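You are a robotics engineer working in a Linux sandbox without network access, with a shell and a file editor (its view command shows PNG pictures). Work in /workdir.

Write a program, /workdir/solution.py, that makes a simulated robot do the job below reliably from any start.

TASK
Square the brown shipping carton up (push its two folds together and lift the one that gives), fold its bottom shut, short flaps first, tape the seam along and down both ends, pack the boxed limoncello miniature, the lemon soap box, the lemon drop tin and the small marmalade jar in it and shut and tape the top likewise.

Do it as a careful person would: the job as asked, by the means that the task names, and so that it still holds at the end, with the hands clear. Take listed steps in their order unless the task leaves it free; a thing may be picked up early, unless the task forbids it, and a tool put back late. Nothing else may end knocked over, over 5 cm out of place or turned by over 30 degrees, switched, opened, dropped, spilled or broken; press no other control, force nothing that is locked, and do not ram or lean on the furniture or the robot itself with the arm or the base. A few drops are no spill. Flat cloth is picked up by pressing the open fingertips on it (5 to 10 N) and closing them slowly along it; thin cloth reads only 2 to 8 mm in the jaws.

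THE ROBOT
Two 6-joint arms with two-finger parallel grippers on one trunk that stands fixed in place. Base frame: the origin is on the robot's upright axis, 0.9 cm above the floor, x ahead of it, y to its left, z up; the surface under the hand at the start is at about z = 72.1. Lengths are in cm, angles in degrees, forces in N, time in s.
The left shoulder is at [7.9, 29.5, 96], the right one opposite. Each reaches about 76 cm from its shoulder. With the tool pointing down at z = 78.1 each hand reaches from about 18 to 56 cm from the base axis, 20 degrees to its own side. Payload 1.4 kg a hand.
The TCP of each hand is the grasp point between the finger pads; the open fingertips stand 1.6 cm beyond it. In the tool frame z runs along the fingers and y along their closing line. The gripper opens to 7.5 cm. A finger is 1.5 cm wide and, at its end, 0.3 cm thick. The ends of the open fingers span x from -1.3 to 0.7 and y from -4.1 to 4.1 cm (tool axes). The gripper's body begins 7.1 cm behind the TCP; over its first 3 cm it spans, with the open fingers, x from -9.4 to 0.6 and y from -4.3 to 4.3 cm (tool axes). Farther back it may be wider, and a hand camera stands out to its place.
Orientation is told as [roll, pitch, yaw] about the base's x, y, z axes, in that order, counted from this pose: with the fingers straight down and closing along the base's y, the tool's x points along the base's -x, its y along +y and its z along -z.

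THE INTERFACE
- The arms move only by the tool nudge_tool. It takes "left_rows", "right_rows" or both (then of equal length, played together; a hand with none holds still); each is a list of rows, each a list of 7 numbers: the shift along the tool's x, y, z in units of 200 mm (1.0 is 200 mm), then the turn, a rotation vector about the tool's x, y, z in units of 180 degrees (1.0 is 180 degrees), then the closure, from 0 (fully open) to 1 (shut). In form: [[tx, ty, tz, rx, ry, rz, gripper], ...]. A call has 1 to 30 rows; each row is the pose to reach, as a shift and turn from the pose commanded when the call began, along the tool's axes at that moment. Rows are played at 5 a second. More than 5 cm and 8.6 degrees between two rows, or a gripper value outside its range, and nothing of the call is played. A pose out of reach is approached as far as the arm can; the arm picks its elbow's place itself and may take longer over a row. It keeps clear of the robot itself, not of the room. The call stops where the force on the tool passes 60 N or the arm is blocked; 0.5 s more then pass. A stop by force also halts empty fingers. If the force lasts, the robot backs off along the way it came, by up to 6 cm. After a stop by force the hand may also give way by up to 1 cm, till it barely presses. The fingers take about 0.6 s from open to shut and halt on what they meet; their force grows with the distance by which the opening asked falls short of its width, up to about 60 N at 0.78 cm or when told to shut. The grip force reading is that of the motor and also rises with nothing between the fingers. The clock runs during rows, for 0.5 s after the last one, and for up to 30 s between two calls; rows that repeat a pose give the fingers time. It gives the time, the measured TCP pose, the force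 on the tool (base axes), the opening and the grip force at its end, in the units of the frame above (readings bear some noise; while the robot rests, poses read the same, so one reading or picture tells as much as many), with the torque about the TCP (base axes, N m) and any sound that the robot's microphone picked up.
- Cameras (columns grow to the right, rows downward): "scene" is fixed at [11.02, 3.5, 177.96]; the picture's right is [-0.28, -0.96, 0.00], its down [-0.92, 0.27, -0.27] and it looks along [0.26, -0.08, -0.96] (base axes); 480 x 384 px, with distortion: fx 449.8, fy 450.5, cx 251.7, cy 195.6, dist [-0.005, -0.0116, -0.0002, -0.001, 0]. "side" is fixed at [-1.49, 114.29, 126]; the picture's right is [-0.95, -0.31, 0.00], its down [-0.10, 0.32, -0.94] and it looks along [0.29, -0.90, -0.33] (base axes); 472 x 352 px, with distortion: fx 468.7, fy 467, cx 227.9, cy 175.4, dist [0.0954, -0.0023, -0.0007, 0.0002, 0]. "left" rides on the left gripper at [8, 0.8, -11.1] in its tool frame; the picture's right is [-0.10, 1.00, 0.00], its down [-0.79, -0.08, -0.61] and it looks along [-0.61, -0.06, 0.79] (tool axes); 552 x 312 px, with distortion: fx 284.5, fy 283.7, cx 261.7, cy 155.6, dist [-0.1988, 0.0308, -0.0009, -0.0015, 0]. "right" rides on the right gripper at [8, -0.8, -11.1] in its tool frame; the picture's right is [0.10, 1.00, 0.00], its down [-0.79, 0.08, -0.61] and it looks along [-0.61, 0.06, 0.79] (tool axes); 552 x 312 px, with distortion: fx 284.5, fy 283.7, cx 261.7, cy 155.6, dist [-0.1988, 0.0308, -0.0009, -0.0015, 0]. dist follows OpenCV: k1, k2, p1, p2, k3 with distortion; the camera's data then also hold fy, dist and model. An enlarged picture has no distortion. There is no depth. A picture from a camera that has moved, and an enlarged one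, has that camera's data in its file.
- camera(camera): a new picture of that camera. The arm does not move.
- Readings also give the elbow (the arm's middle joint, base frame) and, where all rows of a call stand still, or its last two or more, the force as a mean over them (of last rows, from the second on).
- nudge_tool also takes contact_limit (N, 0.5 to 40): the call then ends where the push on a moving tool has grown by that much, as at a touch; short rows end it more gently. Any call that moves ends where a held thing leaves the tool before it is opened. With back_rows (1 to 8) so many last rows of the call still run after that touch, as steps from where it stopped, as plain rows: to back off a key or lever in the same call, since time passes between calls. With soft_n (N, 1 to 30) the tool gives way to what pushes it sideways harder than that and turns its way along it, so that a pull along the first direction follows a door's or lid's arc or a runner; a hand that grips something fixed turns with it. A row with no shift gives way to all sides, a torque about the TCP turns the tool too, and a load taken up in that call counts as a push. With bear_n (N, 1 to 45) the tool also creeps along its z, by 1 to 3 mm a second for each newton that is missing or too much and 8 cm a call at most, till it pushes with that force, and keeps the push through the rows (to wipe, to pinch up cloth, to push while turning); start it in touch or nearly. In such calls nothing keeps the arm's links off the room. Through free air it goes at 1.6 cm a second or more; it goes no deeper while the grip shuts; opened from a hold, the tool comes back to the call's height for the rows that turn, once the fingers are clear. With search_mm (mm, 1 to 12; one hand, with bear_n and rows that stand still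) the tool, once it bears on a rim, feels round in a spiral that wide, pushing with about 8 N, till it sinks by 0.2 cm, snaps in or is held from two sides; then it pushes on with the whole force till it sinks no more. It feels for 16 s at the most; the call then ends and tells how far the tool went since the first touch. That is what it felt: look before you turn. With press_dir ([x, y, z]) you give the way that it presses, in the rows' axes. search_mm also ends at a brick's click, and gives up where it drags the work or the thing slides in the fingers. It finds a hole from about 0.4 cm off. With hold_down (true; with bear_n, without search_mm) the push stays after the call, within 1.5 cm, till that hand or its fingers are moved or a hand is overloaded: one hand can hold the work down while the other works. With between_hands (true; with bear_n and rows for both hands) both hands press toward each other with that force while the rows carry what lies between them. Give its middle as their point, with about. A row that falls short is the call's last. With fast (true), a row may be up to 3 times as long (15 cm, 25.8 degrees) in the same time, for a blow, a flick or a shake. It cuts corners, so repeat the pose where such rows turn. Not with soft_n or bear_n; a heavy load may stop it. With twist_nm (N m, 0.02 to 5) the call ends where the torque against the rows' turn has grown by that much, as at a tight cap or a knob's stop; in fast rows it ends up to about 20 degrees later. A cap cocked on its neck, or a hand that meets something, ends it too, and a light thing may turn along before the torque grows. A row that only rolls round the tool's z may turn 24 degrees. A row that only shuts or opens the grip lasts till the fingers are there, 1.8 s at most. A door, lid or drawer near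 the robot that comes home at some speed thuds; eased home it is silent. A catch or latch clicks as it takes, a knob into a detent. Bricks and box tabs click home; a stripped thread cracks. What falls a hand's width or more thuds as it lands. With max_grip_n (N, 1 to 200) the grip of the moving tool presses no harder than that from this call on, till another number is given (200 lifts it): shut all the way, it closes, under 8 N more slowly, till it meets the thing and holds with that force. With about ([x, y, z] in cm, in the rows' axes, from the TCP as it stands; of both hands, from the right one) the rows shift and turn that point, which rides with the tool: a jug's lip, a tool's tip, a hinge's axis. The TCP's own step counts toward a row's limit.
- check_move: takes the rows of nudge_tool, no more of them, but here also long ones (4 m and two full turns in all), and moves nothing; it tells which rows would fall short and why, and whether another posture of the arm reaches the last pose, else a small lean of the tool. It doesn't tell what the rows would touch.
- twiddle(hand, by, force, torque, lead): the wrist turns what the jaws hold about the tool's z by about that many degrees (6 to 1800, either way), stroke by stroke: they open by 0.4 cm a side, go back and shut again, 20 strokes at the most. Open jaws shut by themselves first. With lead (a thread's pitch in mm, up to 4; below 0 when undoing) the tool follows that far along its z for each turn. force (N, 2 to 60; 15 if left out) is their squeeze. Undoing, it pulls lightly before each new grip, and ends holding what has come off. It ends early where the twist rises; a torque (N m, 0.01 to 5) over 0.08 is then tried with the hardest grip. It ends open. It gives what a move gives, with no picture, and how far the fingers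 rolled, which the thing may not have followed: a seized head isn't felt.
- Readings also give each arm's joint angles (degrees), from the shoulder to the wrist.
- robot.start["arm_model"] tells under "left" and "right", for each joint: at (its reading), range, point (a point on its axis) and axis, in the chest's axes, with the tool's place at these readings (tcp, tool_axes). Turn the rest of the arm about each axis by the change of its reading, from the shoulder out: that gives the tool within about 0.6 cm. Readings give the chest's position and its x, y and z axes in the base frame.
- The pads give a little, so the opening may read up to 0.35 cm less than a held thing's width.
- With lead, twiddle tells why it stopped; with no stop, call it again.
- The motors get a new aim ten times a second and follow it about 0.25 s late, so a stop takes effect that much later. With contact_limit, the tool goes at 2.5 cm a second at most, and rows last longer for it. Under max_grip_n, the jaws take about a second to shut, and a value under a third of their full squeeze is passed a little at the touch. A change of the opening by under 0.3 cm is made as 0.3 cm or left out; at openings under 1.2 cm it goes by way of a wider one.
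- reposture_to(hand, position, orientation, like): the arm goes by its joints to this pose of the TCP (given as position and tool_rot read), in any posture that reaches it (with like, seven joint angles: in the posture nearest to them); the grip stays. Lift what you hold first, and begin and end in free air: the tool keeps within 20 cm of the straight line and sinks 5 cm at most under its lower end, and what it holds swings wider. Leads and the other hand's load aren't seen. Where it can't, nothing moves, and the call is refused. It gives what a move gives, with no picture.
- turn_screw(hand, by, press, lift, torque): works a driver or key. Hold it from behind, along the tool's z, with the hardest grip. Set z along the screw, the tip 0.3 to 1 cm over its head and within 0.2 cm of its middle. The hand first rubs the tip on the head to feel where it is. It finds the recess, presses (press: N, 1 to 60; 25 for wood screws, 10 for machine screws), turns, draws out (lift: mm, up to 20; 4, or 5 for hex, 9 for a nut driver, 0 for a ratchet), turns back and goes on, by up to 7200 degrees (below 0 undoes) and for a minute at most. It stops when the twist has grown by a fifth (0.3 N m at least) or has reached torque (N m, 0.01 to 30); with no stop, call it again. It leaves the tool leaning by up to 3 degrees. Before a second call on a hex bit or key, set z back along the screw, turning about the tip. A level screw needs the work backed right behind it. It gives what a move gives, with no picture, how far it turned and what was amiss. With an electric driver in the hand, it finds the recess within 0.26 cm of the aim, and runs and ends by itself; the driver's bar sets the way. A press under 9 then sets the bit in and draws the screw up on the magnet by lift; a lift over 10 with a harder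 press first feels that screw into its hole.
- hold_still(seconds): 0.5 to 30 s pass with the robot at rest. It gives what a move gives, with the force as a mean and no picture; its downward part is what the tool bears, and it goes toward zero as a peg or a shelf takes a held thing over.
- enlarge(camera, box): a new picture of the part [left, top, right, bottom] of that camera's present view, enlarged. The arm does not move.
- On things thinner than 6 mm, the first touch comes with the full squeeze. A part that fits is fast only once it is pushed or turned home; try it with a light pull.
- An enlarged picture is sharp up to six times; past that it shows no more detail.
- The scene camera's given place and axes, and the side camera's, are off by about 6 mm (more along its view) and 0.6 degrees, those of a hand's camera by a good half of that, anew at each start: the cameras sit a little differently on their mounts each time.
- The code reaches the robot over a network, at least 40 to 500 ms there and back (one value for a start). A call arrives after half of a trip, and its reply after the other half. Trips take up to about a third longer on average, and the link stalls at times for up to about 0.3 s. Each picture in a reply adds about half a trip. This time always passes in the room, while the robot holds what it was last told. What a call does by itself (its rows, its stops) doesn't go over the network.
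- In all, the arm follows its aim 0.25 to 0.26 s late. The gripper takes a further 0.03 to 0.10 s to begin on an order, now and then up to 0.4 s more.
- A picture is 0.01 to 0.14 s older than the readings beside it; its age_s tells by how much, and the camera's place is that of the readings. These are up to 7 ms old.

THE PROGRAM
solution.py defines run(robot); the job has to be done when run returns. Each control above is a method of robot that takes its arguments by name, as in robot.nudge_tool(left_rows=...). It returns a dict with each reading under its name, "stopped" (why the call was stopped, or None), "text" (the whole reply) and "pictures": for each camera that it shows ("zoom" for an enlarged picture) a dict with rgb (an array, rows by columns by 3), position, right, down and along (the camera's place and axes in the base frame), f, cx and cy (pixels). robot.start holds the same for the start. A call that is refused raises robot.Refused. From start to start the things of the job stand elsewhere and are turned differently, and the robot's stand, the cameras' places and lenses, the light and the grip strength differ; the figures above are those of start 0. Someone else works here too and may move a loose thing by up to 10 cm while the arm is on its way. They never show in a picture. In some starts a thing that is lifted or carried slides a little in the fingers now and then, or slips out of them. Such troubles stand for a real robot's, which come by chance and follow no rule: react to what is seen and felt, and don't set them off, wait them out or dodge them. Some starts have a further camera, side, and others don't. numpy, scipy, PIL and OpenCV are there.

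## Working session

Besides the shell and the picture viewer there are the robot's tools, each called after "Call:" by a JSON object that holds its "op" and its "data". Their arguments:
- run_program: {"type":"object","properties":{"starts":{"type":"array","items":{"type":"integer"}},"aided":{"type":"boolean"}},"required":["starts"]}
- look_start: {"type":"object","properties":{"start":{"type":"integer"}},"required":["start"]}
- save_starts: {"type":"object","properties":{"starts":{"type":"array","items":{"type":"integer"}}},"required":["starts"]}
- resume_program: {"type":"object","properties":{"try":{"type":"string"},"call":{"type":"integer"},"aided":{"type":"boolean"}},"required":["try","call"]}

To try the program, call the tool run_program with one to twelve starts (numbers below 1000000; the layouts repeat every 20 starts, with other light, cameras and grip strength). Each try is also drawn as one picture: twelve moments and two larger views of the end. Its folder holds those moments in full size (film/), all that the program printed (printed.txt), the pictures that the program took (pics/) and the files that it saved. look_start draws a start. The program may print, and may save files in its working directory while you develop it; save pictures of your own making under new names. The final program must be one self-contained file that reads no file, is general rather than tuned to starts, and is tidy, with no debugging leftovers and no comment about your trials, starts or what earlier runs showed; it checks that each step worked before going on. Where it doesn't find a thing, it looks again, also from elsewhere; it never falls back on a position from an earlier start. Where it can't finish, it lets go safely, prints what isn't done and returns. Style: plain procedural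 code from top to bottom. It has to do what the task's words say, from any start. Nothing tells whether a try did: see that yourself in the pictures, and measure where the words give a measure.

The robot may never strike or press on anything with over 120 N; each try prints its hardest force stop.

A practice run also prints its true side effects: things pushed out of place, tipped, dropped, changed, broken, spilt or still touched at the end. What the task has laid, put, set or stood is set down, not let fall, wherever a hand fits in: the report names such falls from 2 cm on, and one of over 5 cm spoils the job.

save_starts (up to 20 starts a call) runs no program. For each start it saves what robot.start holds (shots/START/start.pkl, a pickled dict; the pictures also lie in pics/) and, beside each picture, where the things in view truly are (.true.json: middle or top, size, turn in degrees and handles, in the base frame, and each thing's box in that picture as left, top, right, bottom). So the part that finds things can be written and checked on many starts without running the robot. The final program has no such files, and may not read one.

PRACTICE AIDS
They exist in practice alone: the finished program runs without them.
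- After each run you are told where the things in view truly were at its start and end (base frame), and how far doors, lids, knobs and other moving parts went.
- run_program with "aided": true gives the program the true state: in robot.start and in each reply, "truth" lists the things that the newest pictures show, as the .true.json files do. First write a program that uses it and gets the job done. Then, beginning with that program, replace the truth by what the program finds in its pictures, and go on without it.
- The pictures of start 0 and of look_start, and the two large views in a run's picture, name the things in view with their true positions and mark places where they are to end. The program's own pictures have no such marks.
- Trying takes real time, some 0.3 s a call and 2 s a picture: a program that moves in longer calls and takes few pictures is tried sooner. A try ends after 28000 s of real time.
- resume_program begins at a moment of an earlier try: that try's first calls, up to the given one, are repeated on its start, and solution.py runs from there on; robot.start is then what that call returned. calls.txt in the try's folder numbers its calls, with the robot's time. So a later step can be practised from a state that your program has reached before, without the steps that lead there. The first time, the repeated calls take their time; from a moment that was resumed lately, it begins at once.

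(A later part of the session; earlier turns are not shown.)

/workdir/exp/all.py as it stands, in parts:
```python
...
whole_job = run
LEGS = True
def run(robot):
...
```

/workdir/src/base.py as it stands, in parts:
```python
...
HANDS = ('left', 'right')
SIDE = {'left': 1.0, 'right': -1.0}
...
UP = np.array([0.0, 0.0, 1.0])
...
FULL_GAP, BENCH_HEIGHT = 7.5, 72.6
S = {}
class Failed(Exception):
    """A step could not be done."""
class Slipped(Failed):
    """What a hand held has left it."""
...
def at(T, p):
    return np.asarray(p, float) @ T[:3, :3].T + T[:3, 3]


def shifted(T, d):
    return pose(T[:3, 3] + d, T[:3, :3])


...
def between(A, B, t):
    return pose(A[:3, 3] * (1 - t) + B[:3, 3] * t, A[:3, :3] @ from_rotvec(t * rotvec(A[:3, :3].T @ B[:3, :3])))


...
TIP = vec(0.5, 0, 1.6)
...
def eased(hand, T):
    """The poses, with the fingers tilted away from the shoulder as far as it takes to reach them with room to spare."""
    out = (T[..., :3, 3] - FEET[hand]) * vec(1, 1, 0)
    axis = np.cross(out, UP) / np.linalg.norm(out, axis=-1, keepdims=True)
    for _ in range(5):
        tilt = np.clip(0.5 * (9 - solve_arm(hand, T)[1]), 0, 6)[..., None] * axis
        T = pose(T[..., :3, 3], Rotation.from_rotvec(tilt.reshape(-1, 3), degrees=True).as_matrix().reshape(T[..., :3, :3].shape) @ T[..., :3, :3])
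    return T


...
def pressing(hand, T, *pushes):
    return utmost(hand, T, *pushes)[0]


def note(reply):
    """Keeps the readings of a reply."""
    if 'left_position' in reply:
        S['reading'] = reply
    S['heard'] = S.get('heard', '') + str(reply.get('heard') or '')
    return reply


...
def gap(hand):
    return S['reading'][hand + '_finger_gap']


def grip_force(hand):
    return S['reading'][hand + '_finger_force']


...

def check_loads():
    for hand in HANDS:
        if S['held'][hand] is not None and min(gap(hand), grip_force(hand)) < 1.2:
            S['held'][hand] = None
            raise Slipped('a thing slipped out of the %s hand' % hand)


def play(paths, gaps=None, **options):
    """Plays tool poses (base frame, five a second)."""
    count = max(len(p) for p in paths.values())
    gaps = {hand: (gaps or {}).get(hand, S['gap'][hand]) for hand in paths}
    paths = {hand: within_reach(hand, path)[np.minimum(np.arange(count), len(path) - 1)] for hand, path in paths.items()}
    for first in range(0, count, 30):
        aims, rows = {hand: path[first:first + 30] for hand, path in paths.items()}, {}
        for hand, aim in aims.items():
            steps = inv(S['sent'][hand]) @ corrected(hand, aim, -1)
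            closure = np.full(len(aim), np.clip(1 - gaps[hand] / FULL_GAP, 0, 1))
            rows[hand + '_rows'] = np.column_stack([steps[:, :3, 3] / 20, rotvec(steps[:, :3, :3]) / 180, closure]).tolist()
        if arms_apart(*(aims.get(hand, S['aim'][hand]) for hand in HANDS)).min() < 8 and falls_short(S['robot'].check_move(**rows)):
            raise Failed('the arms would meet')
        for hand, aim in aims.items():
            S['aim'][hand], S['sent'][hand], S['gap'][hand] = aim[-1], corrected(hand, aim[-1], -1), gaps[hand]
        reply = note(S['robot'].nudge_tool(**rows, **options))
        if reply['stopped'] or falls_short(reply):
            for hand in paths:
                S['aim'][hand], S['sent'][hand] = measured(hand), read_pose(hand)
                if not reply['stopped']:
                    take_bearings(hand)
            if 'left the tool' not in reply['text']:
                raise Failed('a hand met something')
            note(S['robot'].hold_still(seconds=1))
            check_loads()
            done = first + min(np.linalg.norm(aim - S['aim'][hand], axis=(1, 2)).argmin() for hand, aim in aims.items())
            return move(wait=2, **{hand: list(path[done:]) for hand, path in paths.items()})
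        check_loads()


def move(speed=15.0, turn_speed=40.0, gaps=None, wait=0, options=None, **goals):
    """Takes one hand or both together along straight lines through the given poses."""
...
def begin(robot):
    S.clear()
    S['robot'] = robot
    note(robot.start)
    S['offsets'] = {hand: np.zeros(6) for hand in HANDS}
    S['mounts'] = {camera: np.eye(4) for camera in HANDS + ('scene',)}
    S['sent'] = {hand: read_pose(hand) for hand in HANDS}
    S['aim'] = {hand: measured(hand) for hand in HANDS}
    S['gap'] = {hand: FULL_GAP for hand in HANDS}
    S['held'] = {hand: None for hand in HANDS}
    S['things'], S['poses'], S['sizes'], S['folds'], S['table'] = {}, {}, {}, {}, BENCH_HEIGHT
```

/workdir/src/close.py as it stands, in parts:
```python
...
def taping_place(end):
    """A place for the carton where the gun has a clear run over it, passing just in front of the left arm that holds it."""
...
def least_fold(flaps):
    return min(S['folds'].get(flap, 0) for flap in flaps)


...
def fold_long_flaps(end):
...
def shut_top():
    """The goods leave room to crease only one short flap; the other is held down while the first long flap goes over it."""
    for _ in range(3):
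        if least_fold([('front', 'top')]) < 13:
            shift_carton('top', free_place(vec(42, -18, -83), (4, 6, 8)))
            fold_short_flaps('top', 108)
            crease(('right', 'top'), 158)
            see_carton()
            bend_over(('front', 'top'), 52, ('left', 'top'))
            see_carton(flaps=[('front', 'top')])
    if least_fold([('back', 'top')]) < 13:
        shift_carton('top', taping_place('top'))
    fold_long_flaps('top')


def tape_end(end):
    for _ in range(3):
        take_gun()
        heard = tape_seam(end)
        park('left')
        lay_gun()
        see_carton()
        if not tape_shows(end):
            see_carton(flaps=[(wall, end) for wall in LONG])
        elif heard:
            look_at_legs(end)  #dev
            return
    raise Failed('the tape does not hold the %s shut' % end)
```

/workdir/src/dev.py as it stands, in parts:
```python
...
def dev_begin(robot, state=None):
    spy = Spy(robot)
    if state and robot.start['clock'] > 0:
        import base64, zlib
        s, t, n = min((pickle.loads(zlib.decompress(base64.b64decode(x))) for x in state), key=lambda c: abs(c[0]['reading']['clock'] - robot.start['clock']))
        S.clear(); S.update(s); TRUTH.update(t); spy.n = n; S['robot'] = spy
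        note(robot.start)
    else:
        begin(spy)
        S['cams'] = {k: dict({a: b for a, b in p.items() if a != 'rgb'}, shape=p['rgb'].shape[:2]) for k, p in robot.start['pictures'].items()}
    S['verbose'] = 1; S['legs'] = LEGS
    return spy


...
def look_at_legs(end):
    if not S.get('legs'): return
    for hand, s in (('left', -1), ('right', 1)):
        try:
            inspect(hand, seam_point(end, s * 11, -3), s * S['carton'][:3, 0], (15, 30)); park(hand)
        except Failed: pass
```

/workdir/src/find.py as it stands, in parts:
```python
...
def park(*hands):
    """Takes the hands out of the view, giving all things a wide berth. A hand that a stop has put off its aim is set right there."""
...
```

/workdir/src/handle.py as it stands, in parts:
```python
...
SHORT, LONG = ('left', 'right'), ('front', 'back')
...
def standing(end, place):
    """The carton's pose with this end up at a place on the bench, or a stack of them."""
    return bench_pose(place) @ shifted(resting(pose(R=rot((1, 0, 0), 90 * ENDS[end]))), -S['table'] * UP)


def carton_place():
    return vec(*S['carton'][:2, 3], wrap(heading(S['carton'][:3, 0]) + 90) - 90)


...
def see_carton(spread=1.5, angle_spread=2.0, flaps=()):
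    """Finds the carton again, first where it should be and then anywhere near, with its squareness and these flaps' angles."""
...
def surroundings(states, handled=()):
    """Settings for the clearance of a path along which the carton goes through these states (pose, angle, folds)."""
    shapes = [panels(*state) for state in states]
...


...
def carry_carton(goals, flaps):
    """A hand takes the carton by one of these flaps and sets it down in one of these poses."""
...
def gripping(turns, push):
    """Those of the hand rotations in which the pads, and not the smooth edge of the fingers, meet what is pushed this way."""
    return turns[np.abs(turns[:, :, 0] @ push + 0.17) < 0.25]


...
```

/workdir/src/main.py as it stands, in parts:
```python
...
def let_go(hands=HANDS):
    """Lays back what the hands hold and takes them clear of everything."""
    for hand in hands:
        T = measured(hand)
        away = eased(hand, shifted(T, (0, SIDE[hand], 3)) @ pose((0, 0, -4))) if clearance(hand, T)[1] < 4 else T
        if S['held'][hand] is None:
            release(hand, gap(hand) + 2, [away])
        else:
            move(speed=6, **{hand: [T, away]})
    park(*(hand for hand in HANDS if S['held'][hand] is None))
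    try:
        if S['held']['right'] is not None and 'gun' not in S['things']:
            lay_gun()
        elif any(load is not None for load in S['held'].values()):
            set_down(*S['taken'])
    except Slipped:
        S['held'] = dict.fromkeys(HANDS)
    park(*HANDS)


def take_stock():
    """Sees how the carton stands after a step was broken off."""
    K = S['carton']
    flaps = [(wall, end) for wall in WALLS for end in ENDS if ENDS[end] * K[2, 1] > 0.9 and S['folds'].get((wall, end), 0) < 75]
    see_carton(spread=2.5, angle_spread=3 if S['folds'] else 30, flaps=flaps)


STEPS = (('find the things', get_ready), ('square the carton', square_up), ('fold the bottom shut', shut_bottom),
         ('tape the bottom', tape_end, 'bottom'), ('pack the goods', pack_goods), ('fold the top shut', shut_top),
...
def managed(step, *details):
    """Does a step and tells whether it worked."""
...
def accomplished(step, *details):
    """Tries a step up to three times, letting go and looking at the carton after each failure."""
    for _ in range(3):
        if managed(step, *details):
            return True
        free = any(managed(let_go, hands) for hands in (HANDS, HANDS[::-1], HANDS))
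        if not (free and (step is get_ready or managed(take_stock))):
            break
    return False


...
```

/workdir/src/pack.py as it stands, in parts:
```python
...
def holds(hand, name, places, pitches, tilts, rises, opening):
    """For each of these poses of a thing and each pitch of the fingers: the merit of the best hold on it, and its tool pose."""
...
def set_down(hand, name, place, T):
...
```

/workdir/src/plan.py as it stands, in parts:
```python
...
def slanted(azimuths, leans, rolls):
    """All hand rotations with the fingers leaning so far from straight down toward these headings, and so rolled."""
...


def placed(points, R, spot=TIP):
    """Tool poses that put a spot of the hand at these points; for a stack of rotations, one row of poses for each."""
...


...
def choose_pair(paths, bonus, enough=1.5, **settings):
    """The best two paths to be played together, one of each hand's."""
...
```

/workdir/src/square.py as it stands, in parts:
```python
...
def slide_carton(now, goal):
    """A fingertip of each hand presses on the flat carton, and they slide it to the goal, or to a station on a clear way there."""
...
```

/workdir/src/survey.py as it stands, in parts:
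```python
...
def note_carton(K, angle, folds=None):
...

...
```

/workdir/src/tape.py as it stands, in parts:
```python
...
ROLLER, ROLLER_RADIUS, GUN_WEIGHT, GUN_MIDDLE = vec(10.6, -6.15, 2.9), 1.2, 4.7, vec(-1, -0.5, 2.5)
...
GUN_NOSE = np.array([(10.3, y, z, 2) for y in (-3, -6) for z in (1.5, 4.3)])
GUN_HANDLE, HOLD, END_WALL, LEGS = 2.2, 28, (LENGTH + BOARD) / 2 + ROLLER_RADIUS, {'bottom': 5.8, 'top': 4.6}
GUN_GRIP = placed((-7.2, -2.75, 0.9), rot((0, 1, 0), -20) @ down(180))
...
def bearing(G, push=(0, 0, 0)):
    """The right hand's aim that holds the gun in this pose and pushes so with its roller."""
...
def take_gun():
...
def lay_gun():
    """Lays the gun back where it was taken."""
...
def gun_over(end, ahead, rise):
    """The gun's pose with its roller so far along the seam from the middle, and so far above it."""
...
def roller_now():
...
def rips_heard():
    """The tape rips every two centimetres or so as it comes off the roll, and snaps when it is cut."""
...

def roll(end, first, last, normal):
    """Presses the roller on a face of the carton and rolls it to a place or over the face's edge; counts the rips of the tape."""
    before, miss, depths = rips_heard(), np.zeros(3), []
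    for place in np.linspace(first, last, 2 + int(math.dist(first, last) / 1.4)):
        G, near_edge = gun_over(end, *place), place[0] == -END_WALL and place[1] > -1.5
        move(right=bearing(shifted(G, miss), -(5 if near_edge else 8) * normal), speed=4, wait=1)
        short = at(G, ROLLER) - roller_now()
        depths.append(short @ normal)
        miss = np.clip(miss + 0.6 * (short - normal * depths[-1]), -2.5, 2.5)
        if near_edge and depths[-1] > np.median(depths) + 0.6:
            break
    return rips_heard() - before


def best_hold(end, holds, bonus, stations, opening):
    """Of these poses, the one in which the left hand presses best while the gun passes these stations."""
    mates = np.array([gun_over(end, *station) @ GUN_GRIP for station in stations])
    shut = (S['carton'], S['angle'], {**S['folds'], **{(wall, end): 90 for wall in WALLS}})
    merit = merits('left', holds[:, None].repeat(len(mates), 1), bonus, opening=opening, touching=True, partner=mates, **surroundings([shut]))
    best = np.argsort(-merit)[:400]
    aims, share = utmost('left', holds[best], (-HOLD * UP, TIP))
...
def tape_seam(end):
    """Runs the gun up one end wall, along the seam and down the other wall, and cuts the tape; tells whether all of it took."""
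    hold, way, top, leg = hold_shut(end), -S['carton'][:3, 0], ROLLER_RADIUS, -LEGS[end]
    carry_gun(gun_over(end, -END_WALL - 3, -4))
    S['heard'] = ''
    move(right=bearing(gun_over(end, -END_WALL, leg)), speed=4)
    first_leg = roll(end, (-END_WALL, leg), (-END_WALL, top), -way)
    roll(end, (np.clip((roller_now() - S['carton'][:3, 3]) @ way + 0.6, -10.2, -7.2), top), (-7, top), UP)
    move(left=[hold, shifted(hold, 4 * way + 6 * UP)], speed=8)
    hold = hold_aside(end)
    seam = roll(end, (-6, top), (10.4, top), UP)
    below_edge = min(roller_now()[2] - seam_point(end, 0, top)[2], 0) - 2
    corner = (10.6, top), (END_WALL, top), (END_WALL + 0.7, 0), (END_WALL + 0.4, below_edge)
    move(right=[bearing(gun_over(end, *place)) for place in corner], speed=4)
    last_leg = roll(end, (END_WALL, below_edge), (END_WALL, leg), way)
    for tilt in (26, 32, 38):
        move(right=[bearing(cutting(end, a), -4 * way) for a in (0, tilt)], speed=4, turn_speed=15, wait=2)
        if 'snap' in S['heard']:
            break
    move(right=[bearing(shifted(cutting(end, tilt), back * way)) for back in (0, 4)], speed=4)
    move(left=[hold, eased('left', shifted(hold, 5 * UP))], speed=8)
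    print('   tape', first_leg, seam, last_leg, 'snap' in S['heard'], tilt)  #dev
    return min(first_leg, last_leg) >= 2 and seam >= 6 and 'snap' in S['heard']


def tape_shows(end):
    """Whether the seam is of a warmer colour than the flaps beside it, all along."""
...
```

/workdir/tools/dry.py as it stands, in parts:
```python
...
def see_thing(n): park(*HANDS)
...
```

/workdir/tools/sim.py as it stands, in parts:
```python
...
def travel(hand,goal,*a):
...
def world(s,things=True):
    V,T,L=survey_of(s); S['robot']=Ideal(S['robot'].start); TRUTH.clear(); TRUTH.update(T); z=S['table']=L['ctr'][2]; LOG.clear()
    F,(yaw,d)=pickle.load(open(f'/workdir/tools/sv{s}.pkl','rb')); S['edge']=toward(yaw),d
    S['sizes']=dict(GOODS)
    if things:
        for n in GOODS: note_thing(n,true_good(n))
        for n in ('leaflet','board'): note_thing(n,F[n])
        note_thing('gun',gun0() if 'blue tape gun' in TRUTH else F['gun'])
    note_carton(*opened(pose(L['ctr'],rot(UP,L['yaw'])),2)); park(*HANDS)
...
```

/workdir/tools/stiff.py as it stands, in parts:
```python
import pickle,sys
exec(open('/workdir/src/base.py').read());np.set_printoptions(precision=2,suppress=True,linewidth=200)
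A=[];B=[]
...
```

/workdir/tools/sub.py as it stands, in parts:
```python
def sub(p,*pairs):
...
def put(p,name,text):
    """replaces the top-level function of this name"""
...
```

```bash
cd /workdir && cat src/handle.py
```

```text
# ---------------------------------------------------------------- turning the carton and folding its flaps

SHORT, LONG = ('left', 'right'), ('front', 'back')
FLAP_GAP, DROOP = 3.5, 7
STANDING_OUTLINE = outline((-LENGTH / 2, -WIDTH / 2), (LENGTH / 2, WIDTH / 2))


def resting(K, angle=90.0, folds=None):
    """The pose, raised or lowered till the carton stands on the bench."""
    lowest = min(at(T, CUBE * half)[:, 2].min() for T, half in panels(K, angle, S['folds'] if folds is None else folds).values())
    return shifted(K, (S['table'] - lowest) * UP)


def standing(end, place):
    """The carton's pose with this end up at a place on the bench, or a stack of them."""
    return bench_pose(place) @ shifted(resting(pose(R=rot((1, 0, 0), 90 * ENDS[end]))), -S['table'] * UP)


def carton_place():
    return vec(*S['carton'][:2, 3], wrap(heading(S['carton'][:3, 0]) + 90) - 90)


def roominess(places, points=STANDING_OUTLINE, overhang=0):
    """A merit for how free the carton would stand at each of these places."""
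    room = room_for(bench_pose(places), points, overhang, 'carton')
    return np.minimum(room, 3) + 3 * np.minimum(room - 1.2, 0)


def fit_carton(view, guess, spread, angle_spread, flaps):
    """How well the carton fits a view when it is about in this state (pose, angle, folds), and its state then."""
    K, angle, folds = guess

    def state(v):
        bent = {**folds, **dict(zip(flaps, v[4:]))}
        return resting(shifted(turned(K, K[:3, 3], UP, v[2]), (*v[:2], 0)), v[3], bent), v[3], bent

    found, share, _ = fit_edges(lambda v: (list(panels(*state(v)).values()), [view['pose']]), [0, 0, 0, angle] + [folds.get(flap, 0) for flap in flaps],
                                [spread, spread, 4 * spread, angle_spread] + [15] * len(flaps), [view], (45, 20, 8, 3, 2))
    return share, state(found)


def agreement(view, state):
    """By how much the carton's edges that show in a view outweigh those that don't."""
    boxes = list(panels(*state).values())
    which, local, normal, cues = edge_marks(view, view['pose'], boxes)
    return (edge_scores(view, project(view, mark_places(boxes, which, local))[0], normal, cues, 1.5).max(1) - 0.42).sum()


def brownest_place(view, near):
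    """The middle of the largest patch of card round a point."""
    hidden = view['hidden'].copy()
    for T, half in boxes_but('carton'):
        paint(hidden, view, at(T, CUBE * (half + 1.5)))
    away = np.linalg.norm((MAP - near)[..., :2], axis=-1)
    seen = (from_above(view, hidden, near[2], 1) == 0) & (MAP @ S['edge'][0] > S['edge'][1]) & (away < 40)
    warmth = from_above(view, view['warmth'], near[2])
    card = np.where(seen, warmth > np.percentile(warmth[seen], 30) + 0.12, 0.1)
    amount = ndimage.gaussian_filter(card, 9 / MAP_CELL) - (away / 100) ** 2
    return MAP.reshape(-1, 3)[amount.argmax()] + near[2] * UP


def see_carton(spread=1.5, angle_spread=2.0, flaps=()):
    """Finds the carton again, first where it should be and then anywhere near, with its squareness and these flaps' angles."""
    park(*HANDS)
    poses, dice = S.pop('tipping', [S['carton']]), np.random.default_rng(0)
    view = look('scene', poses[0][:3, 3], 26)
    keep_sight([view], poses, spread, angle_spread, flaps); tries = 0  #dev
    fits = [fit_carton(view, (K, S['angle'], S['folds']), spread, angle_spread, flaps) for K in poses]
    if max(share for share, _ in fits) < 0.55:
        middle = brownest_place(look(), poses[0][:3, 3])
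        view = look('scene', middle, 26)
        for wide in np.linspace(0, 1, 50) ** 0.5:
            for K in poses:
                K = pose(middle + 2.5 * wide * dice.normal(size=3), rot(UP, 35 * wide * dice.normal()) @ K[:3, :3])
                fits.append(fit_carton(view, (K, S['angle'] + 15 * wide * dice.normal(), S['folds']), 3, angle_spread + 8, flaps))
                tries += 1  #dev
            if max(share for share, _ in fits) > max(0.42, 0.7 - 0.5 * wide):
                break
    share, (K, angle, folds) = max(fits, key=lambda fit: fit[0])
    if share < 0.32:
        raise Failed('the carton is not to be seen')
    for flap in flaps:
        folds[flap] = max((folds[flap], *np.linspace(0, folds[flap] - 12 * np.sign(folds[flap]), 20)),
                          key=lambda a: agreement(view, (K, angle, {**folds, flap: a})) + 3 * (a == folds[flap]))
    note_carton(K, angle, folds)
    dbg_sight(flaps, share, tries)  #dev


def surroundings(states, handled=()):
    """Settings for the clearance of a path along which the carton goes through these states (pose, angle, folds)."""
    shapes = [panels(*state) for state in states]
    moving = {name: (np.array([shape[name][0] for shape in shapes]), half) for name, (_, half) in shapes[0].items()}
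    still = [box for name, thing in S['things'].items() if name != 'carton' for box in thing]
    return {'boxes': still + [box for name, box in moving.items() if name not in handled], 'handled': [moving[name] for name in handled]}


def flap_grips(flap, bent=0.0):
    """Tool poses, in the carton's frame, that hold a flap by its faces, the way out from it and how they are liked."""
    F, half = panels(np.eye(4), S['angle'], {flap: S['folds'].get(flap, 0) + bent})[flap]
    out = vec(0, ENDS[flap[1]], 0)
    return [(F @ placed(out * (FLAP / 2 - 2.8) + (along * (half[0] - 2.5), 0, 0), rot(UP, slant) @ axes(-out, (side, 0, 0))), F[:3, :3] @ out,
             -abs(along) - abs(slant) / 60) for along in np.linspace(-1, 1, 7) for slant in range(-80, 81, 10) for side in (1, -1)]


def carton_way(K, goal, lift):
    """Ten poses from one to the other. To be stood up, the carton is tipped about its far edge, carried as it hangs, and tipped on."""
    if K[2, :3] @ goal[2, :3] > 0.9:
        return [K] + [shifted(between(K, goal, t), lift * UP) for t in np.linspace(0, 1, 8)] + [goal]
    edge = -np.round(goal[2, :3]) * (HEIGHT / 2 + FLAP * (goal[2, 1] < 0)) - np.round(K[2, :3]) * WIDTH / 2
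    swung = pose(R=rot(UP, heading(goal[:3, 0]) - heading(K[:3, 0]))) @ K
    way = []
    for k, (slide, rise) in enumerate(zip((0, 0, 0, 0, 0.15, 0.5, 0.85, 1, 1, 1), (0, 0, 0, 0, 2.5, 3, 2.5, 1.5, 0.3, 0))):
        R = between(K, swung, slide)[:3, :3] @ swung[:3, :3].T @ between(swung, goal, k / 9)[:3, :3]
        way.append(shifted(resting(placed((1 - slide) * at(K, edge) + slide * at(goal, edge), R, edge), S['angle']), rise * UP))
    return way


def plan_carry(K, goal, flaps, opening):
    """The best way to take the carton from one pose to another: merit, hand, its path, and the first and last step with shut jaws."""
    tipping, empty = K[2, :3] @ goal[2, :3] < 0.9, all(name in S['poses'] for name in GOODS)
    way = carton_way(K, goal, 3.5 if empty else 1.6)
    scene = surroundings([(T, S['angle'], S['folds']) for T in [K] + way + [goal]])
    G, out, liking = (np.array(part) for part in zip(*(hold for flap in flaps for hold in flap_grips(flap))))
    liking -= np.repeat([1.5 * empty * (wall in SHORT) for wall, _ in flaps], len(G) // len(flaps))
    hanging = np.array([hold[0] for flap in flaps for hold in flap_grips(flap, -DROOP * (empty and not tipping))])
    exact = np.array(way) @ np.stack([G] + [hanging] * 8 + [G], 1)
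    loose = [(a, b) for a in range(4 if abs(K[2, 1]) < 0.5 else 1) for b in (8, 9)] if tipping else [(0, 9)]
    paths = []
    for first, last in loose:
        R = exact[:, np.clip(np.arange(10), first, last), :3, :3]
        held = pose(exact[..., :3, 3] - exact[..., :3, 2] + R[..., 2], R)[:, [0, *range(10), 9]]
        held[:, 0, :3, 3] += 5 * out @ K[:3, :3].T
        held[:, -1, :3, 3] += 4.5 * out @ goal[:3, :3].T
        paths.append(held)
    paths, bonus = np.concatenate(paths), np.concatenate([liking - 0.2 * first - 0.4 * (9 - last) for first, last in loose])
    picks = {hand: choose(hand, paths, bonus, 2, opening=opening, partner=False, **scene) for hand in HANDS}
    hand = max(HANDS, key=lambda h: picks[h][1])
    k, merit = picks[hand]
    return merit, hand, list(paths[k]), *loose[k // len(G)]


def carry_carton(goals, flaps):
    """A hand takes the carton by one of these flaps and sets it down in one of these poses."""
    K, opening = S['carton'], 6.5
    plans = [(*plan_carry(K, resting(goal, S['angle']), flaps, opening), resting(goal, S['angle'])) for goal in goals]
    merit, hand, path, first, last, goal = max(plans, key=lambda plan: plan[0])
    S['did'] = 'carry %s %.1f %d-%d to %s' % (hand[0], merit, first, last, fm([*goal[:2, 3], heading(goal[:3, 0])], 0))  #dev
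    park(other(hand))
    travel(hand, path[0], opening)
    if K[2, :3] @ goal[2, :3] < 0.9:
        S['tipping'] = [goal, K]
    move(speed=6, **{hand: path[1:first + 2]})
    grip(wait=5, **{hand: 0})
    if gap(hand) > 0.1:
        follow(8, **{hand: path[first + 2:10] + path[9:last + 2]})
        release(hand, opening, path[-2:])
        note_carton(goal, S['angle'])
    else:
        S['did'] += ' MISSED'  #dev
        release(hand, opening, [eased(hand, shifted(path[first + 1], 5 * UP))])
    see_carton(angle_spread=4)


def shift_carton(end, place):
    """Drags the standing carton to a place by one of its upright flaps."""
    for attempt in range(1, 4):
        if np.linalg.norm((carton_place() - place) / (2, 2, 5)) > attempt:
            carry_carton([standing(end, place)], [(wall, end) for wall in WALLS if S['folds'].get((wall, end), 0) < 38])


def gripping(turns, push):
    """Those of the hand rotations in which the pads, and not the smooth edge of the fingers, meet what is pushed this way."""
    return turns[np.abs(turns[:, :, 0] @ push + 0.17) < 0.25]


def lay_carton():
    """Fingertips clasp the end walls off their middle and lift; the carton swings with the left hand and is lowered on to its side."""
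    K = S['carton']
    goal = resting(K @ pose(R=rot((1, 0, 0), -90)) @ pose((0, -2, 0)))
    upper, axis = np.sign(goal[2, 2]), K[:3, 0]
    edge, grasp = vec(0, HEIGHT / 2 + FLAP, -upper * WIDTH / 2), vec(0, -1, upper * 4.8)
    stages = np.array([(0, 0, 0, 3), (0, 0, 0, 0), (0.2, 0.2, 0.8, 0), (0.5, 0.8, 1.5, 0), (0.7, 1, 2, 0), (0.85, 1, 1, 0), (1, 1, -0.3, 0), (1, 1, 0, 3)])
    way = [placed((1 - slide) * at(K, edge) + slide * at(goal, edge) + rise * UP, between(K, goal, turn)[:3, :3], edge) for turn, slide, rise, _ in stages]
    turns = slanted(range(0, 360, 10), range(20, 90, 7), range(0, 360, 12))
    rolls = np.array([rot(UP, np.sign(rotvec(goal[:3, :3] @ K[:3, :3].T) @ axis) * 110 * turn) for turn in stages[:, 0]])
    turns = {'left': turns[turns[:, :, 2] @ axis > 0.91][:, None] @ rolls, 'right': gripping(turns, -axis)[:, None]}
    points = {hand: np.array([at(T, grasp - (SIDE[hand] * (LENGTH / 2 + off), 0, 0)) for T, off in zip(way, stages[:, 3])]) for hand in HANDS}
    paths = choose_pair({hand: pose(points[hand] - turns[hand] @ TIP, turns[hand]) for hand in HANDS},
                        {hand: 4 * SIDE[hand] * turns[hand][:, 0, :, 2] @ axis for hand in HANDS},
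                        opening=0.1, touching=True, **surroundings([(T, S['angle'], S['folds']) for T in way]))
    for hand in HANDS:
        travel(hand, paths[hand][0], 0.1)
    S['tipping'] = [goal, K]
    clasp = {hand: [pressing(hand, T, (7 * SIDE[hand] * axis, TIP)) for T in paths[hand]] for hand in HANDS}
    move(speed=4, wait=2, **{hand: [paths[hand][1], clasp[hand][1]] for hand in HANDS})
    miss = dict.fromkeys(HANDS, np.zeros(3))
    for k in (2, 2, 3, 3, 4, 5, 6):
        move(speed=5, turn_speed=20, **{hand: shifted(clasp[hand][k], miss[hand] * (k < 6)) for hand in HANDS})
        for hand in HANDS:
            short = points[hand][k] - at(measured(hand), TIP)
            miss[hand] = np.clip(miss[hand] + 0.7 * (short - axis * (short @ axis)), -2, 2)
    move(speed=5, **{hand: list(paths[hand][-2:]) for hand in HANDS})
    note_carton(goal, S['angle'])
    see_carton()


def stand_carton(end):
    """Turns the carton till it stands with this end up."""
    for _ in range(6):
        K = S['carton']
        if ENDS[end] * K[2, 1] > 0.9:
            return
        if ENDS[end] * K[2, 1] < -0.9:
            lay_carton()
            continue
        goals = []
        for turn in (-15, 0, 15):
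            shifts = grid_of(range(-8, 9, 2), range(-8, 9, 2), turn)
            merit = roominess(carton_place() + shifts) - np.linalg.norm(shifts[:, :2], axis=1) / 4
            goals.append(standing(end, carton_place() + shifts[merit.argmax()]))
        carry_carton(goals, [('back' if K[2, 2] > 0 else 'front', end)])
    raise Failed('the carton does not stand with its %s up' % end)


def flap_point(flap, angle, along, radius, side=1.0):
    """A point just off the outer face (with side -1, the inner one) of a flap that stands at this angle."""
    return at(panels(S['carton'], S['angle'], {flap: angle})[flap][0], (along, ENDS[flap[1]] * (radius - FLAP / 2), -0.48 * side))


def best_hand(paths, bonus=0.0, enough=2.0, hands=HANDS, **settings):
    """The hand that can best follow one of these paths, and that path's number; the other hand is parked."""
    picks = {hand: choose(hand, np.array(paths), bonus, enough, partner=False, **settings) for hand in hands}
    hand = max(hands, key=lambda h: picks[h][1])
    park(other(hand))
    return hand, picks[hand][0]


def with_flap(flap, angle):
    return S['carton'], S['angle'], {**S['folds'], flap: angle}


def bend_paths(flap, angle):
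    """The ways for a hand to take a flap and bend it, how they are liked, and the carton's states along them."""
    now, rest = S['folds'].get(flap, 0.0), resting_angle(angle)
    states = [with_flap(flap, a) for a in (now, *np.linspace(now, angle, 5), rest, rest)]
    turns = [panels(*state)[flap][0] @ inv(panels(*states[0])[flap][0]) @ S['carton'] for state in states]
    grips = flap_grips(flap)
    paths = [[T @ shifted(G, 4.5 * out * (k in (0, 7))) for k, T in enumerate(turns)] for G, out, _ in grips]
    return np.array(paths), np.array([liking / 3 for _, _, liking in grips]), states


def bend_along(hand, path):
    travel(hand, path[0], FLAP_GAP)
    move(speed=6, **{hand: path[1]})
    grip(wait=5, **{hand: 0})
    move(speed=6, turn_speed=25, wait=2, **{hand: list(path[2:6])})
    shot(None, 16); S['did'] = 'bend'  #dev
    move(speed=6, turn_speed=25, **{hand: path[6]})
    grip(**{hand: FLAP_GAP})
    move(speed=8, **{hand: path[7]})


def bend(flap, angle):
    """A hand takes a flap by its faces and turns it about its crease."""
    paths, bonus, states = bend_paths(flap, angle)
    hand, k = best_hand(paths, bonus, opening=FLAP_GAP, **surroundings(states))
    bend_along(hand, paths[k])
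    note_carton(*states[-1])
    park(hand)


def bend_over(flap, angle, short):
    """The left hand pushes a short flap level and holds it there, while the right hand bends a long flap over it."""
    now, places = S['folds'][short], (-2, 0, 2)
    note_carton(*with_flap(short, 95))
    paths, bonus, states = bend_paths(flap, angle)
    turns = slanted(range(0, 360, 15), (16, 24, 32, 40, 48), range(0, 360, 20))
    pins = np.concatenate([placed([flap_point(short, 95, along, 4.8)] * len(states), turns) for along in places])
    pair = choose_pair({'left': pins, 'right': paths}, {'left': -2 * pins[:, 0, 2, 2], 'right': bonus}, opening=FLAP_GAP, touching=True,
                       **surroundings(states, [short]))
    along = at(inv(panels(S['carton'], S['angle'])[short][0]) @ pair['left'][0], TIP)[0]
    way = placed([flap_point(short, a, along, 4.8) for a in np.linspace(now - 20, 100, 8)], pair['left'][0, :3, :3])
    note_carton(*with_flap(short, now))
    travel('left', way[0], 0.1)
    follow(left=way[1:])
    note_carton(*states[0])
    bend_along('right', pair['right'])
    note_carton(*states[-1])
    park('right')
    move(speed=5, left=[way[-3], way[-3] @ pose((0, 0, -8))])
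    note_carton(*with_flap(short, 84))
    park('left')


def resting_angle(angle):
    """How far a flap stays bent after it has been bent so far."""
    return 0.6 * angle - 5 * np.sign(angle)


def push_flaps(walls, end, angle, propped=None):
    """The closed fingers push two opposite flaps in or out, or one while the other's wall is propped; tells whether they gave.

    A short flap and its prop are pushed near the carton's two sharp corners, which squares it and lets the flap pass the long walls."""
    squaring, sense, most = propped in SHORT, np.sign(angle), 14 if propped else 9
    walls = sorted(walls, key=lambda wall: -panels(S['carton'])[wall][0][1, 3])
    flaps = {hand: (wall, end) for hand, wall in zip(HANDS, walls) if wall != propped}
    now = {hand: S['folds'].get(flaps.get(hand), 0.0) for hand in HANDS}

    def points(hand, first, last, count, side=sense):
        if hand not in flaps:
            return [flap_point((propped, end), 0, 5.5 * squaring, -2, side * (1 if count > 1 else 5))] * count
        return [flap_point(flaps[hand], a, 2.5 * squaring, np.interp(a, (-10, 10, 60, 95), (4.8, 5.8, 5.8, 4.8)), side)
                for a in np.linspace(first, last, count)]

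    states = [(S['carton'], S['angle'], {**S['folds'], **{flap: now[hand] + t * (angle - now[hand]) for hand, flap in flaps.items()}})
              for t in (0, *np.linspace(0, 1, 6))]
    turns = slanted(range(0, 360, 15), (8, 16, 24, 32, 40, 48, 56, 64), range(0, 360, 20))
    paths = {hand: placed(points(hand, now[hand] - 22 * sense, 0, 1) + points(hand, now[hand], angle, 6), turns) for hand in HANDS}
    paths = choose_pair(paths, dict.fromkeys(HANDS, -2 * turns[:, 2, 2]), opening=0.1, touching=True, **surroundings(states, flaps.values()))
    for hand in HANDS:
        travel(hand, paths[hand][0], 0.1)
    count, push, k = 5 + int(max(abs(angle - now[hand]) for hand in flaps) / 9), dict.fromkeys(flaps, 0.0), 0
    ways, behind = ({hand: points(hand, now[hand] - 10 * sense, angle, count, side) for hand in HANDS} for side in (sense, 0))
    peak = 0  #dev
    while k < count + 2:
        i = min(k, count - 1)
        ahead = {hand: unit(behind[hand][i] - ways[hand][i]) for hand in HANDS}
        forces = {hand: push[hand] if hand in flaps else push[other(hand)] * max(-ahead['left'] @ ahead['right'], squaring) for hand in HANDS}
        move(speed=6, **{hand: pressing(hand, placed(ways[hand][i], paths[hand][0, :3, :3]), (forces[hand] * ahead[hand], TIP)) for hand in HANDS})
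        short = {hand: (ways[hand][i] - at(measured(hand), TIP)) @ ahead[hand] for hand in flaps}
        peak = max(peak, *push.values())  #dev
        if any(short[hand] > 0.7 and push[hand] == most for hand in flaps):
            break
        k += all(short[hand] <= 0.7 for hand in flaps)
        push = {hand: np.clip(push[hand] + 2.5 * short[hand], 0, most) for hand in flaps}
    shot(seam_point(end, 0, 3), 16); S['did'] = '%s %s %d/%d' % (propped or 'pair', fm([*push.values(), peak], 0), k, count + 2)  #dev
    reached = {hand: np.interp(k, (1, count), (now[hand] - 10 * sense, angle)) for hand in flaps}
    rest = {hand: sense * max(sense * now[hand], sense * resting_angle(reached[hand])) for hand in flaps}
    move(speed=8, **{hand: list(placed(points(hand, reached[hand], rest[hand] - 20 * sense, 8), paths[hand][0, :3, :3]))
                     if hand in flaps else paths[hand][0] for hand in HANDS})
    note_carton(S['carton'], S['angle'], {**S['folds'], **{flap: rest[hand] for hand, flap in flaps.items()}})
    park(*HANDS)
    return k >= count


def crease(flap, angle):
    """The open jaws go down over a bent flap and its wall and press the two together."""
    now, radius = S['folds'][flap], 4.6
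    angles = [now - 25, now, 100, 125]
    inward = panels(S['carton'], S['angle'])[flap[0]][0][:3, 2]
    paths, spots, bonus = [], [], []
    for side in (1, -1):
        for along in (-4.5, -3, -1.5, 0, 1.5, 3, 4.5):
            for tilt in range(-30, 31, 5):
                for lean in (-8, 0, 8):
                    R = axes(-UP, np.cross(UP, side * inward)) @ rot((1, 0, 0), lean) @ rot((0, 1, 0), tilt)
                    spots.append((side, along))
                    paths.append(placed([flap_point(flap, a, along, radius) for a in angles], R, TIP + (0, side * 3.9, 0)))
                    bonus.append(-abs(tilt) / 30 - abs(lean) / 10)
    hand, k = best_hand(paths, np.array(bonus), opening=FULL_GAP, touching=True, **surroundings([with_flap(flap, max(a, now)) for a in angles], [flap]))
    path, (side, along) = list(paths[k]), spots[k]
    travel(hand, path[0], FULL_GAP)
    move(speed=4, **{hand: [pressing(hand, T, (-5 * (a > now) * UP, TIP)) for T, a in zip(path[1:], angles[1:])]})
    opening = radius * math.sin(math.radians(angle)) + BOARD
    T = placed(flap_point(flap, angle, along, radius, 0.4), path[0][:3, :3], TIP + (0, side * opening / 2, 0))
    move(speed=3, gaps={hand: opening}, wait=4, **{hand: pressing(hand, T, (-4 * UP, TIP))})
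    shot(None, 16); S['did'] = 'crease %s %.1f/%.1f' % (hand[0], gap(hand), opening)  #dev
    move(speed=3, gaps={hand: FULL_GAP}, **{hand: path[-1]})
    move(speed=8, **{hand: shifted(path[-1], 10 * UP)})
    note_carton(*with_flap(flap, resting_angle(angle)))


def seam_point(end, along, rise=0.0):
    return at(S['carton'], (along, ENDS[end] * (HEIGHT / 2 + BOARD / 2 + rise), 0))
```

```bash
cd /workdir && cat > /tmp/e.py <<'EOF'
import sys; sys.path.insert(0,'/workdir/tools')
from sub import sub, put
sub('src/dev.py', "S['legs'] = LEGS", "S['legs'] = SEE_LEGS")
sub('exp/all.py', "LEGS = True", "SEE_LEGS = True")
sub('src/base.py', """            note(S['robot'].hold_still(seconds=1))
            check_loads()
""", """            check_loads()
""")
put('src/base.py', 'check_loads', '''def load_missing(hand):
    return S['held'][hand] is not None and min(gap(hand), grip_force(hand)) < 1.2


def check_loads():
    """A thing that has only settled in the fingers is gripped again after a moment; otherwise it has slipped out."""
    for hand in filter(load_missing, HANDS):
        note(S['robot'].hold_still(seconds=1.5))
        if load_missing(hand):
            S['held'][hand] = None
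            raise Slipped('a thing slipped out of the %s hand' % hand)
''')
put('src/handle.py', 'shift_carton', '''def slide_carton(goal):
    """Fingertips clasp the end walls of the standing carton and slide it."""
    K, steps = S['carton'], (0, 0, 0.25, 0.5, 0.75, 1, 1)
    way = [between(K, goal, t) for t in steps]
    turns = slanted(range(0, 360, 15), range(20, 69, 8), range(0, 360, 15))
    paths = {hand: placed([at(T, (-SIDE[hand] * (LENGTH / 2 + 3 * (k in (0, 6))), 0, 0)) + 1.5 * UP for k, T in enumerate(way)],
                          gripping(turns, SIDE[hand] * way[3][:3, 0])) for hand in HANDS}
    paths = choose_pair(paths, dict.fromkeys(HANDS, 0), opening=0.1, touching=True, **surroundings([(T, S['angle'], S['folds']) for T in way]))
    for hand in HANDS:
        travel(hand, paths[hand][0], 0.1)
    clasp = {hand: [pressing(hand, T, (7 * SIDE[hand] * C[:3, 0], TIP)) for T, C in zip(paths[hand], way)] for hand in HANDS}
    move(speed=4, **{hand: [paths[hand][1], *clasp[hand][1:-1], *paths[hand][-2:]] for hand in HANDS})
    note_carton(goal, S['angle'])
    see_carton()


def shift_carton(end, place, leeway=1.0):
    """Takes the standing carton to a place, by an upright flap if there is one."""
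    flaps = [(wall, end) for wall in WALLS if S['folds'].get((wall, end), 0) < 38]
    for attempt in range(3):
        if np.linalg.norm((carton_place() - place) / (2, 2, 5)) < leeway + attempt:
            return
        if flaps:
            carry_carton([standing(end, place)], flaps)
        else:
            slide_carton(standing(end, place))
''')
put('src/tape.py', 'roll', '''def roll(end, first, last, normal):
    """Presses the roller on a face of the carton and rolls it to a place or over the face's edge; counts the rips of the tape."""
    before, miss, depths, push = rips_heard(), np.zeros(3), [], 6.5 + 1.5 * normal[2]
    for place in np.linspace(first, last, 2 + int(math.dist(first, last) / 1.4)):
        G, near_edge = gun_over(end, *place), place[0] == -END_WALL and place[1] > -1.5
        move(right=bearing(shifted(G, miss), -(5 if near_edge else push) * normal), speed=4, wait=1)
        while not (depths or normal[2] or rips_heard() > before) and push < 9:
            push += 1.5
            move(right=bearing(G, -push * normal), speed=4, wait=1)
        short = at(G, ROLLER) - roller_now()
        depths.append(short @ normal)
        miss = np.clip(miss + 0.6 * (short - normal * depths[-1]), -2.5, 2.5)
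        if near_edge and depths[-1] > np.median(depths) + 0.6:
            break
        if depths[-1] > 3:
            move(right=bearing(shifted(G, 3 * normal)), speed=4)
            raise Failed('the carton gives way to the tape gun')
    if push > 6.5 and not normal[2]: print('   push', push)  #dev
    return rips_heard() - before
''')
sub('src/tape.py',
"""    first_leg = roll(end, (-END_WALL, leg), (-END_WALL, top), -way)
""", """    roll(end, (-END_WALL, leg), (-END_WALL, top), -way)
    S['heard'] = S['heard'].split('snap')[-1]
    first_leg = rips_heard()
""",
"""(END_WALL, leg), way)
""", """(END_WALL, leg), way)
    if last_leg == 1:
        last_leg += roll(end, (END_WALL, leg - 0.4), (END_WALL, leg - 0.7), way)
""", "'top': 4.6}", "'top': 4.7}")
put('src/close.py', 'tape_end', '''def tape_end(end):
    """Tapes the seam, unless a whole run of the gun has been heard already, and looks whether the tape holds."""
    if S['taped'] != end:
        if least_fold([(wall, end) for wall in LONG]) == 90 and not tape_shows(end):
            see_carton(flaps=[(wall, end) for wall in LONG])
        shift_carton(end, taping_place(end), 2.5)
        fold_long_flaps(end)
        take_gun()
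        S['taped'] = end if tape_seam(end) else None
        park('left')
        lay_gun()
        see_carton()
    if not (S['taped'] and tape_shows(end)):
        S['taped'] = None
        raise Failed('the tape does not hold the %s shut' % end)
    look_at_legs(end)  #dev
''')
sub('src/base.py', "S['things'], S['poses'], S['sizes'], S['folds'], S['table'] = {}, {}, {}, {}, BENCH_HEIGHT", "S.update(things={}, poses={}, sizes={}, folds={}, table=BENCH_HEIGHT, taped=None)")
sub('src/main.py', """    try:
        if S['held']['right'] is not None and 'gun' not in S['things']:
            lay_gun()
        elif any(load is not None for load in S['held'].values()):
            set_down(*S['taken'])
    except Slipped:
        S['held'] = dict.fromkeys(HANDS)
    park(*HANDS)
""", """    if S['held']['right'] is not None and 'gun' not in S['things']:
        lay_gun()
    elif any(load is not None for load in S['held'].values()):
        set_down(*S['taken'])
    park(*HANDS)
""",
'''    """Sees how the carton stands after a step was broken off."""
''', '''    """Sees how the carton stands after a step was broken off, and where the gun lies if it has slipped."""
''',
"""flaps=flaps)
""", """flaps=flaps)
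    if 'gun' not in S['things']:
        see_thing('gun', 30)
""",
"up to three times", "up to five times", "    for _ in range(3):\n        if managed(step", "    for _ in range(5):\n        if managed(step")
EOF
python3 /tmp/e.py; sed -n 55,100p src/dev.py; cat tools/sim.py | head -70; cat tools/dryall.sh
```

```text
        if t['call'] != n: continue
        if k == 'carton' or (gun and k == 'blue tape gun'): out.append('%s %s yaw %g tilt %s' % (k, fm(t['centre']), t.get('yaw'), t.get('tilt')))
        elif 'now' in t and abs(t['now']) > 1.0 and k not in ('carton back wall',): out.append('%s=%g' % (''.join(w[0] if i else w[:2] for i, w in enumerate(k.split()[1:3])), t['now']))
    print('[%d] %s truth:' % (n, tag), '; '.join(out))


def checkpoint(name):
    note(S['robot'].hold_still(seconds=0.5))
    pickle.dump(({k: v for k, v in S.items() if k not in ('robot', 'whole')}, TRUTH, S['robot'].n), open('ck_%s.pkl' % name, 'wb'))
    print('CHECKPOINT', name, 'call', S['robot'].n, 'clock', S['reading']['clock'])


def dev_begin(robot, state=None):
    spy = Spy(robot)
    if state and robot.start['clock'] > 0:
        import base64, zlib
        s, t, n = min((pickle.loads(zlib.decompress(base64.b64decode(x))) for x in state), key=lambda c: abs(c[0]['reading']['clock'] - robot.start['clock']))
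        S.clear(); S.update(s); TRUTH.update(t); spy.n = n; S['robot'] = spy
        note(robot.start)
    else:
        begin(spy)
        S['cams'] = {k: dict({a: b for a, b in p.items() if a != 'rgb'}, shape=p['rgb'].shape[:2]) for k, p in robot.start['pictures'].items()}
    S['verbose'] = 1; S['legs'] = SEE_LEGS
    return spy


def carton0():
    t = TRUTH['carton']
    return pose([t['centre'][0], t['centre'][1], t['foot_top_z'][0]], rot(UP, t['yaw']))


def tip(p, R, off=(0, 0, 1.6)):
    return pose(np.asarray(p, float) - R @ np.asarray(off, float), R)


def chk(hand, Ts):
    r = [solve_arm(hand, T) for T in (Ts if isinstance(Ts, list) else [Ts])]
    k = int(np.argmin([a[1] for a in r]))
    if r[k][1] < 3: print('!! reach', hand, k, r[k][0], round(r[k][1], 1))
    return Ts


def fm(v, n=1):
    return '(' + ' '.join('%.*f' % (n, a) for a in np.ravel(v)) + ')'


"""stand-in world for planning tests: exec after lib.py"""
import inspect as _i
LOG=[]
def _who():
    f=sys._getframe(2)
    while f.f_code.co_name in('choose','choose_pair','best_hand','<dictcomp>','<listcomp>'): f=f.f_back
    return f.f_code.co_name
def dbg_choice(hand,path,settings):
    room,free=clearance(hand,path,**settings); CAND.append((_who(),hand,free.min(),room.min(),path[0]))
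CAND=[]
_travel=travel
def travel(hand,goal,*a):
    c=[(sum(apart(goal,x[4]))-0.01*min(x[2],x[3]/6),x) for x in CAND if x[1]==hand]
    if c and min(k for k,x in c)<20:
        LOG.append(min(c,key=lambda k:k[0])[1][:4]); CAND[:]=[x for x in CAND if x[1]!=hand and x[0] in('push_flaps','lay_carton','bend_over')]
    _travel(hand,goal,*a)
class Ideal:
    def __init__(s,st): s.start=st; s.n=0
    def __getattr__(s,n):
        def c(**k):
            s.n+=1; r=dict(s.start); r['text']='clock'; r['heard']='rip'+' snap'*(sys._getframe(3).f_locals.get('tilt',0)>0)
            for h in HANDS:
                T=S['sent'][h]; r[h+'_position']=list(T[:3,3]); r[h+'_tool_rot']=list(Rotation.from_matrix(T[:3,:3]@FINGERS_DOWN).as_euler('xyz',degrees=True)); r[h+'_finger_gap']=S['gap'][h]
            return r
        return c
def nothing(*a,**k): return ''
shot=true_carton=checkpoint=fl=dbg=look=nothing
def see_carton(*a,**k): return S['carton']
def see_flat_carton(*a,**k): park(*HANDS)
def seek(name,*a,**k): return S['poses'][name]
def world(s,things=True):
    V,T,L=survey_of(s); S['robot']=Ideal(S['robot'].start); TRUTH.clear(); TRUTH.update(T); z=S['table']=L['ctr'][2]; LOG.clear()
    F,(yaw,d)=pickle.load(open(f'/workdir/tools/sv{s}.pkl','rb')); S['edge']=toward(yaw),d
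    S['sizes']=dict(GOODS)
    if things:
        for n in GOODS: note_thing(n,true_good(n))
        for n in ('leaflet','board'): note_thing(n,F[n])
        note_thing('gun',gun0() if 'blue tape gun' in TRUTH else F['gun'])
    note_carton(*opened(pose(L['ctr'],rot(UP,L['yaw'])),2)); park(*HANDS)
def top_view(extra=()):
    im=np.full(MAP.shape[:2]+(3,),255,np.uint8); n,d=S['edge']; t=np.cross(UP,n); cv2.line(im,mp(d*n+100*t),mp(d*n-100*t),(255,0,255),1)
    for y in (30,-30): cv2.circle(im,mp((6,y)),105,(0,200,0),1)
    for b in boxes_but('carton')+[PLATE]: cv2.polylines(im,[cv2.convexHull(np.array([mp(p) for p in at(b[0],CUBE*b[1])]))],True,(0,0,0),1)
    for pts,c in extra: cv2.polylines(im,[cv2.convexHull(np.array([mp(p) for p in pts]))],True,c,1)
    return im
def tape_shows(e): return True
_n=[0]
def rips_heard(): _n[0]+=9; return _n[0]
look_at_legs=nothing
cd /workdir; (V=1 python3 tools/dry.py 0 1 2 3 4 5 6 7 8 9 > /tmp/d1.txt 2>&1 & V=1 python3 tools/dry.py 10 11 12 13 14 15 16 17 18 19 > /tmp/d2.txt 2>&1; wait); cat /tmp/d1.txt /tmp/d2.txt | grep -E 'hold|^[0-9]+ [0-9]+s' | awk '/hold /{for(i=1;i<=NF;i++) if($i=="hold") printf "%s/%s/%s ", $(i+1),$(i+3),$(i+5); next}{print}' | cut -c1-220
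```

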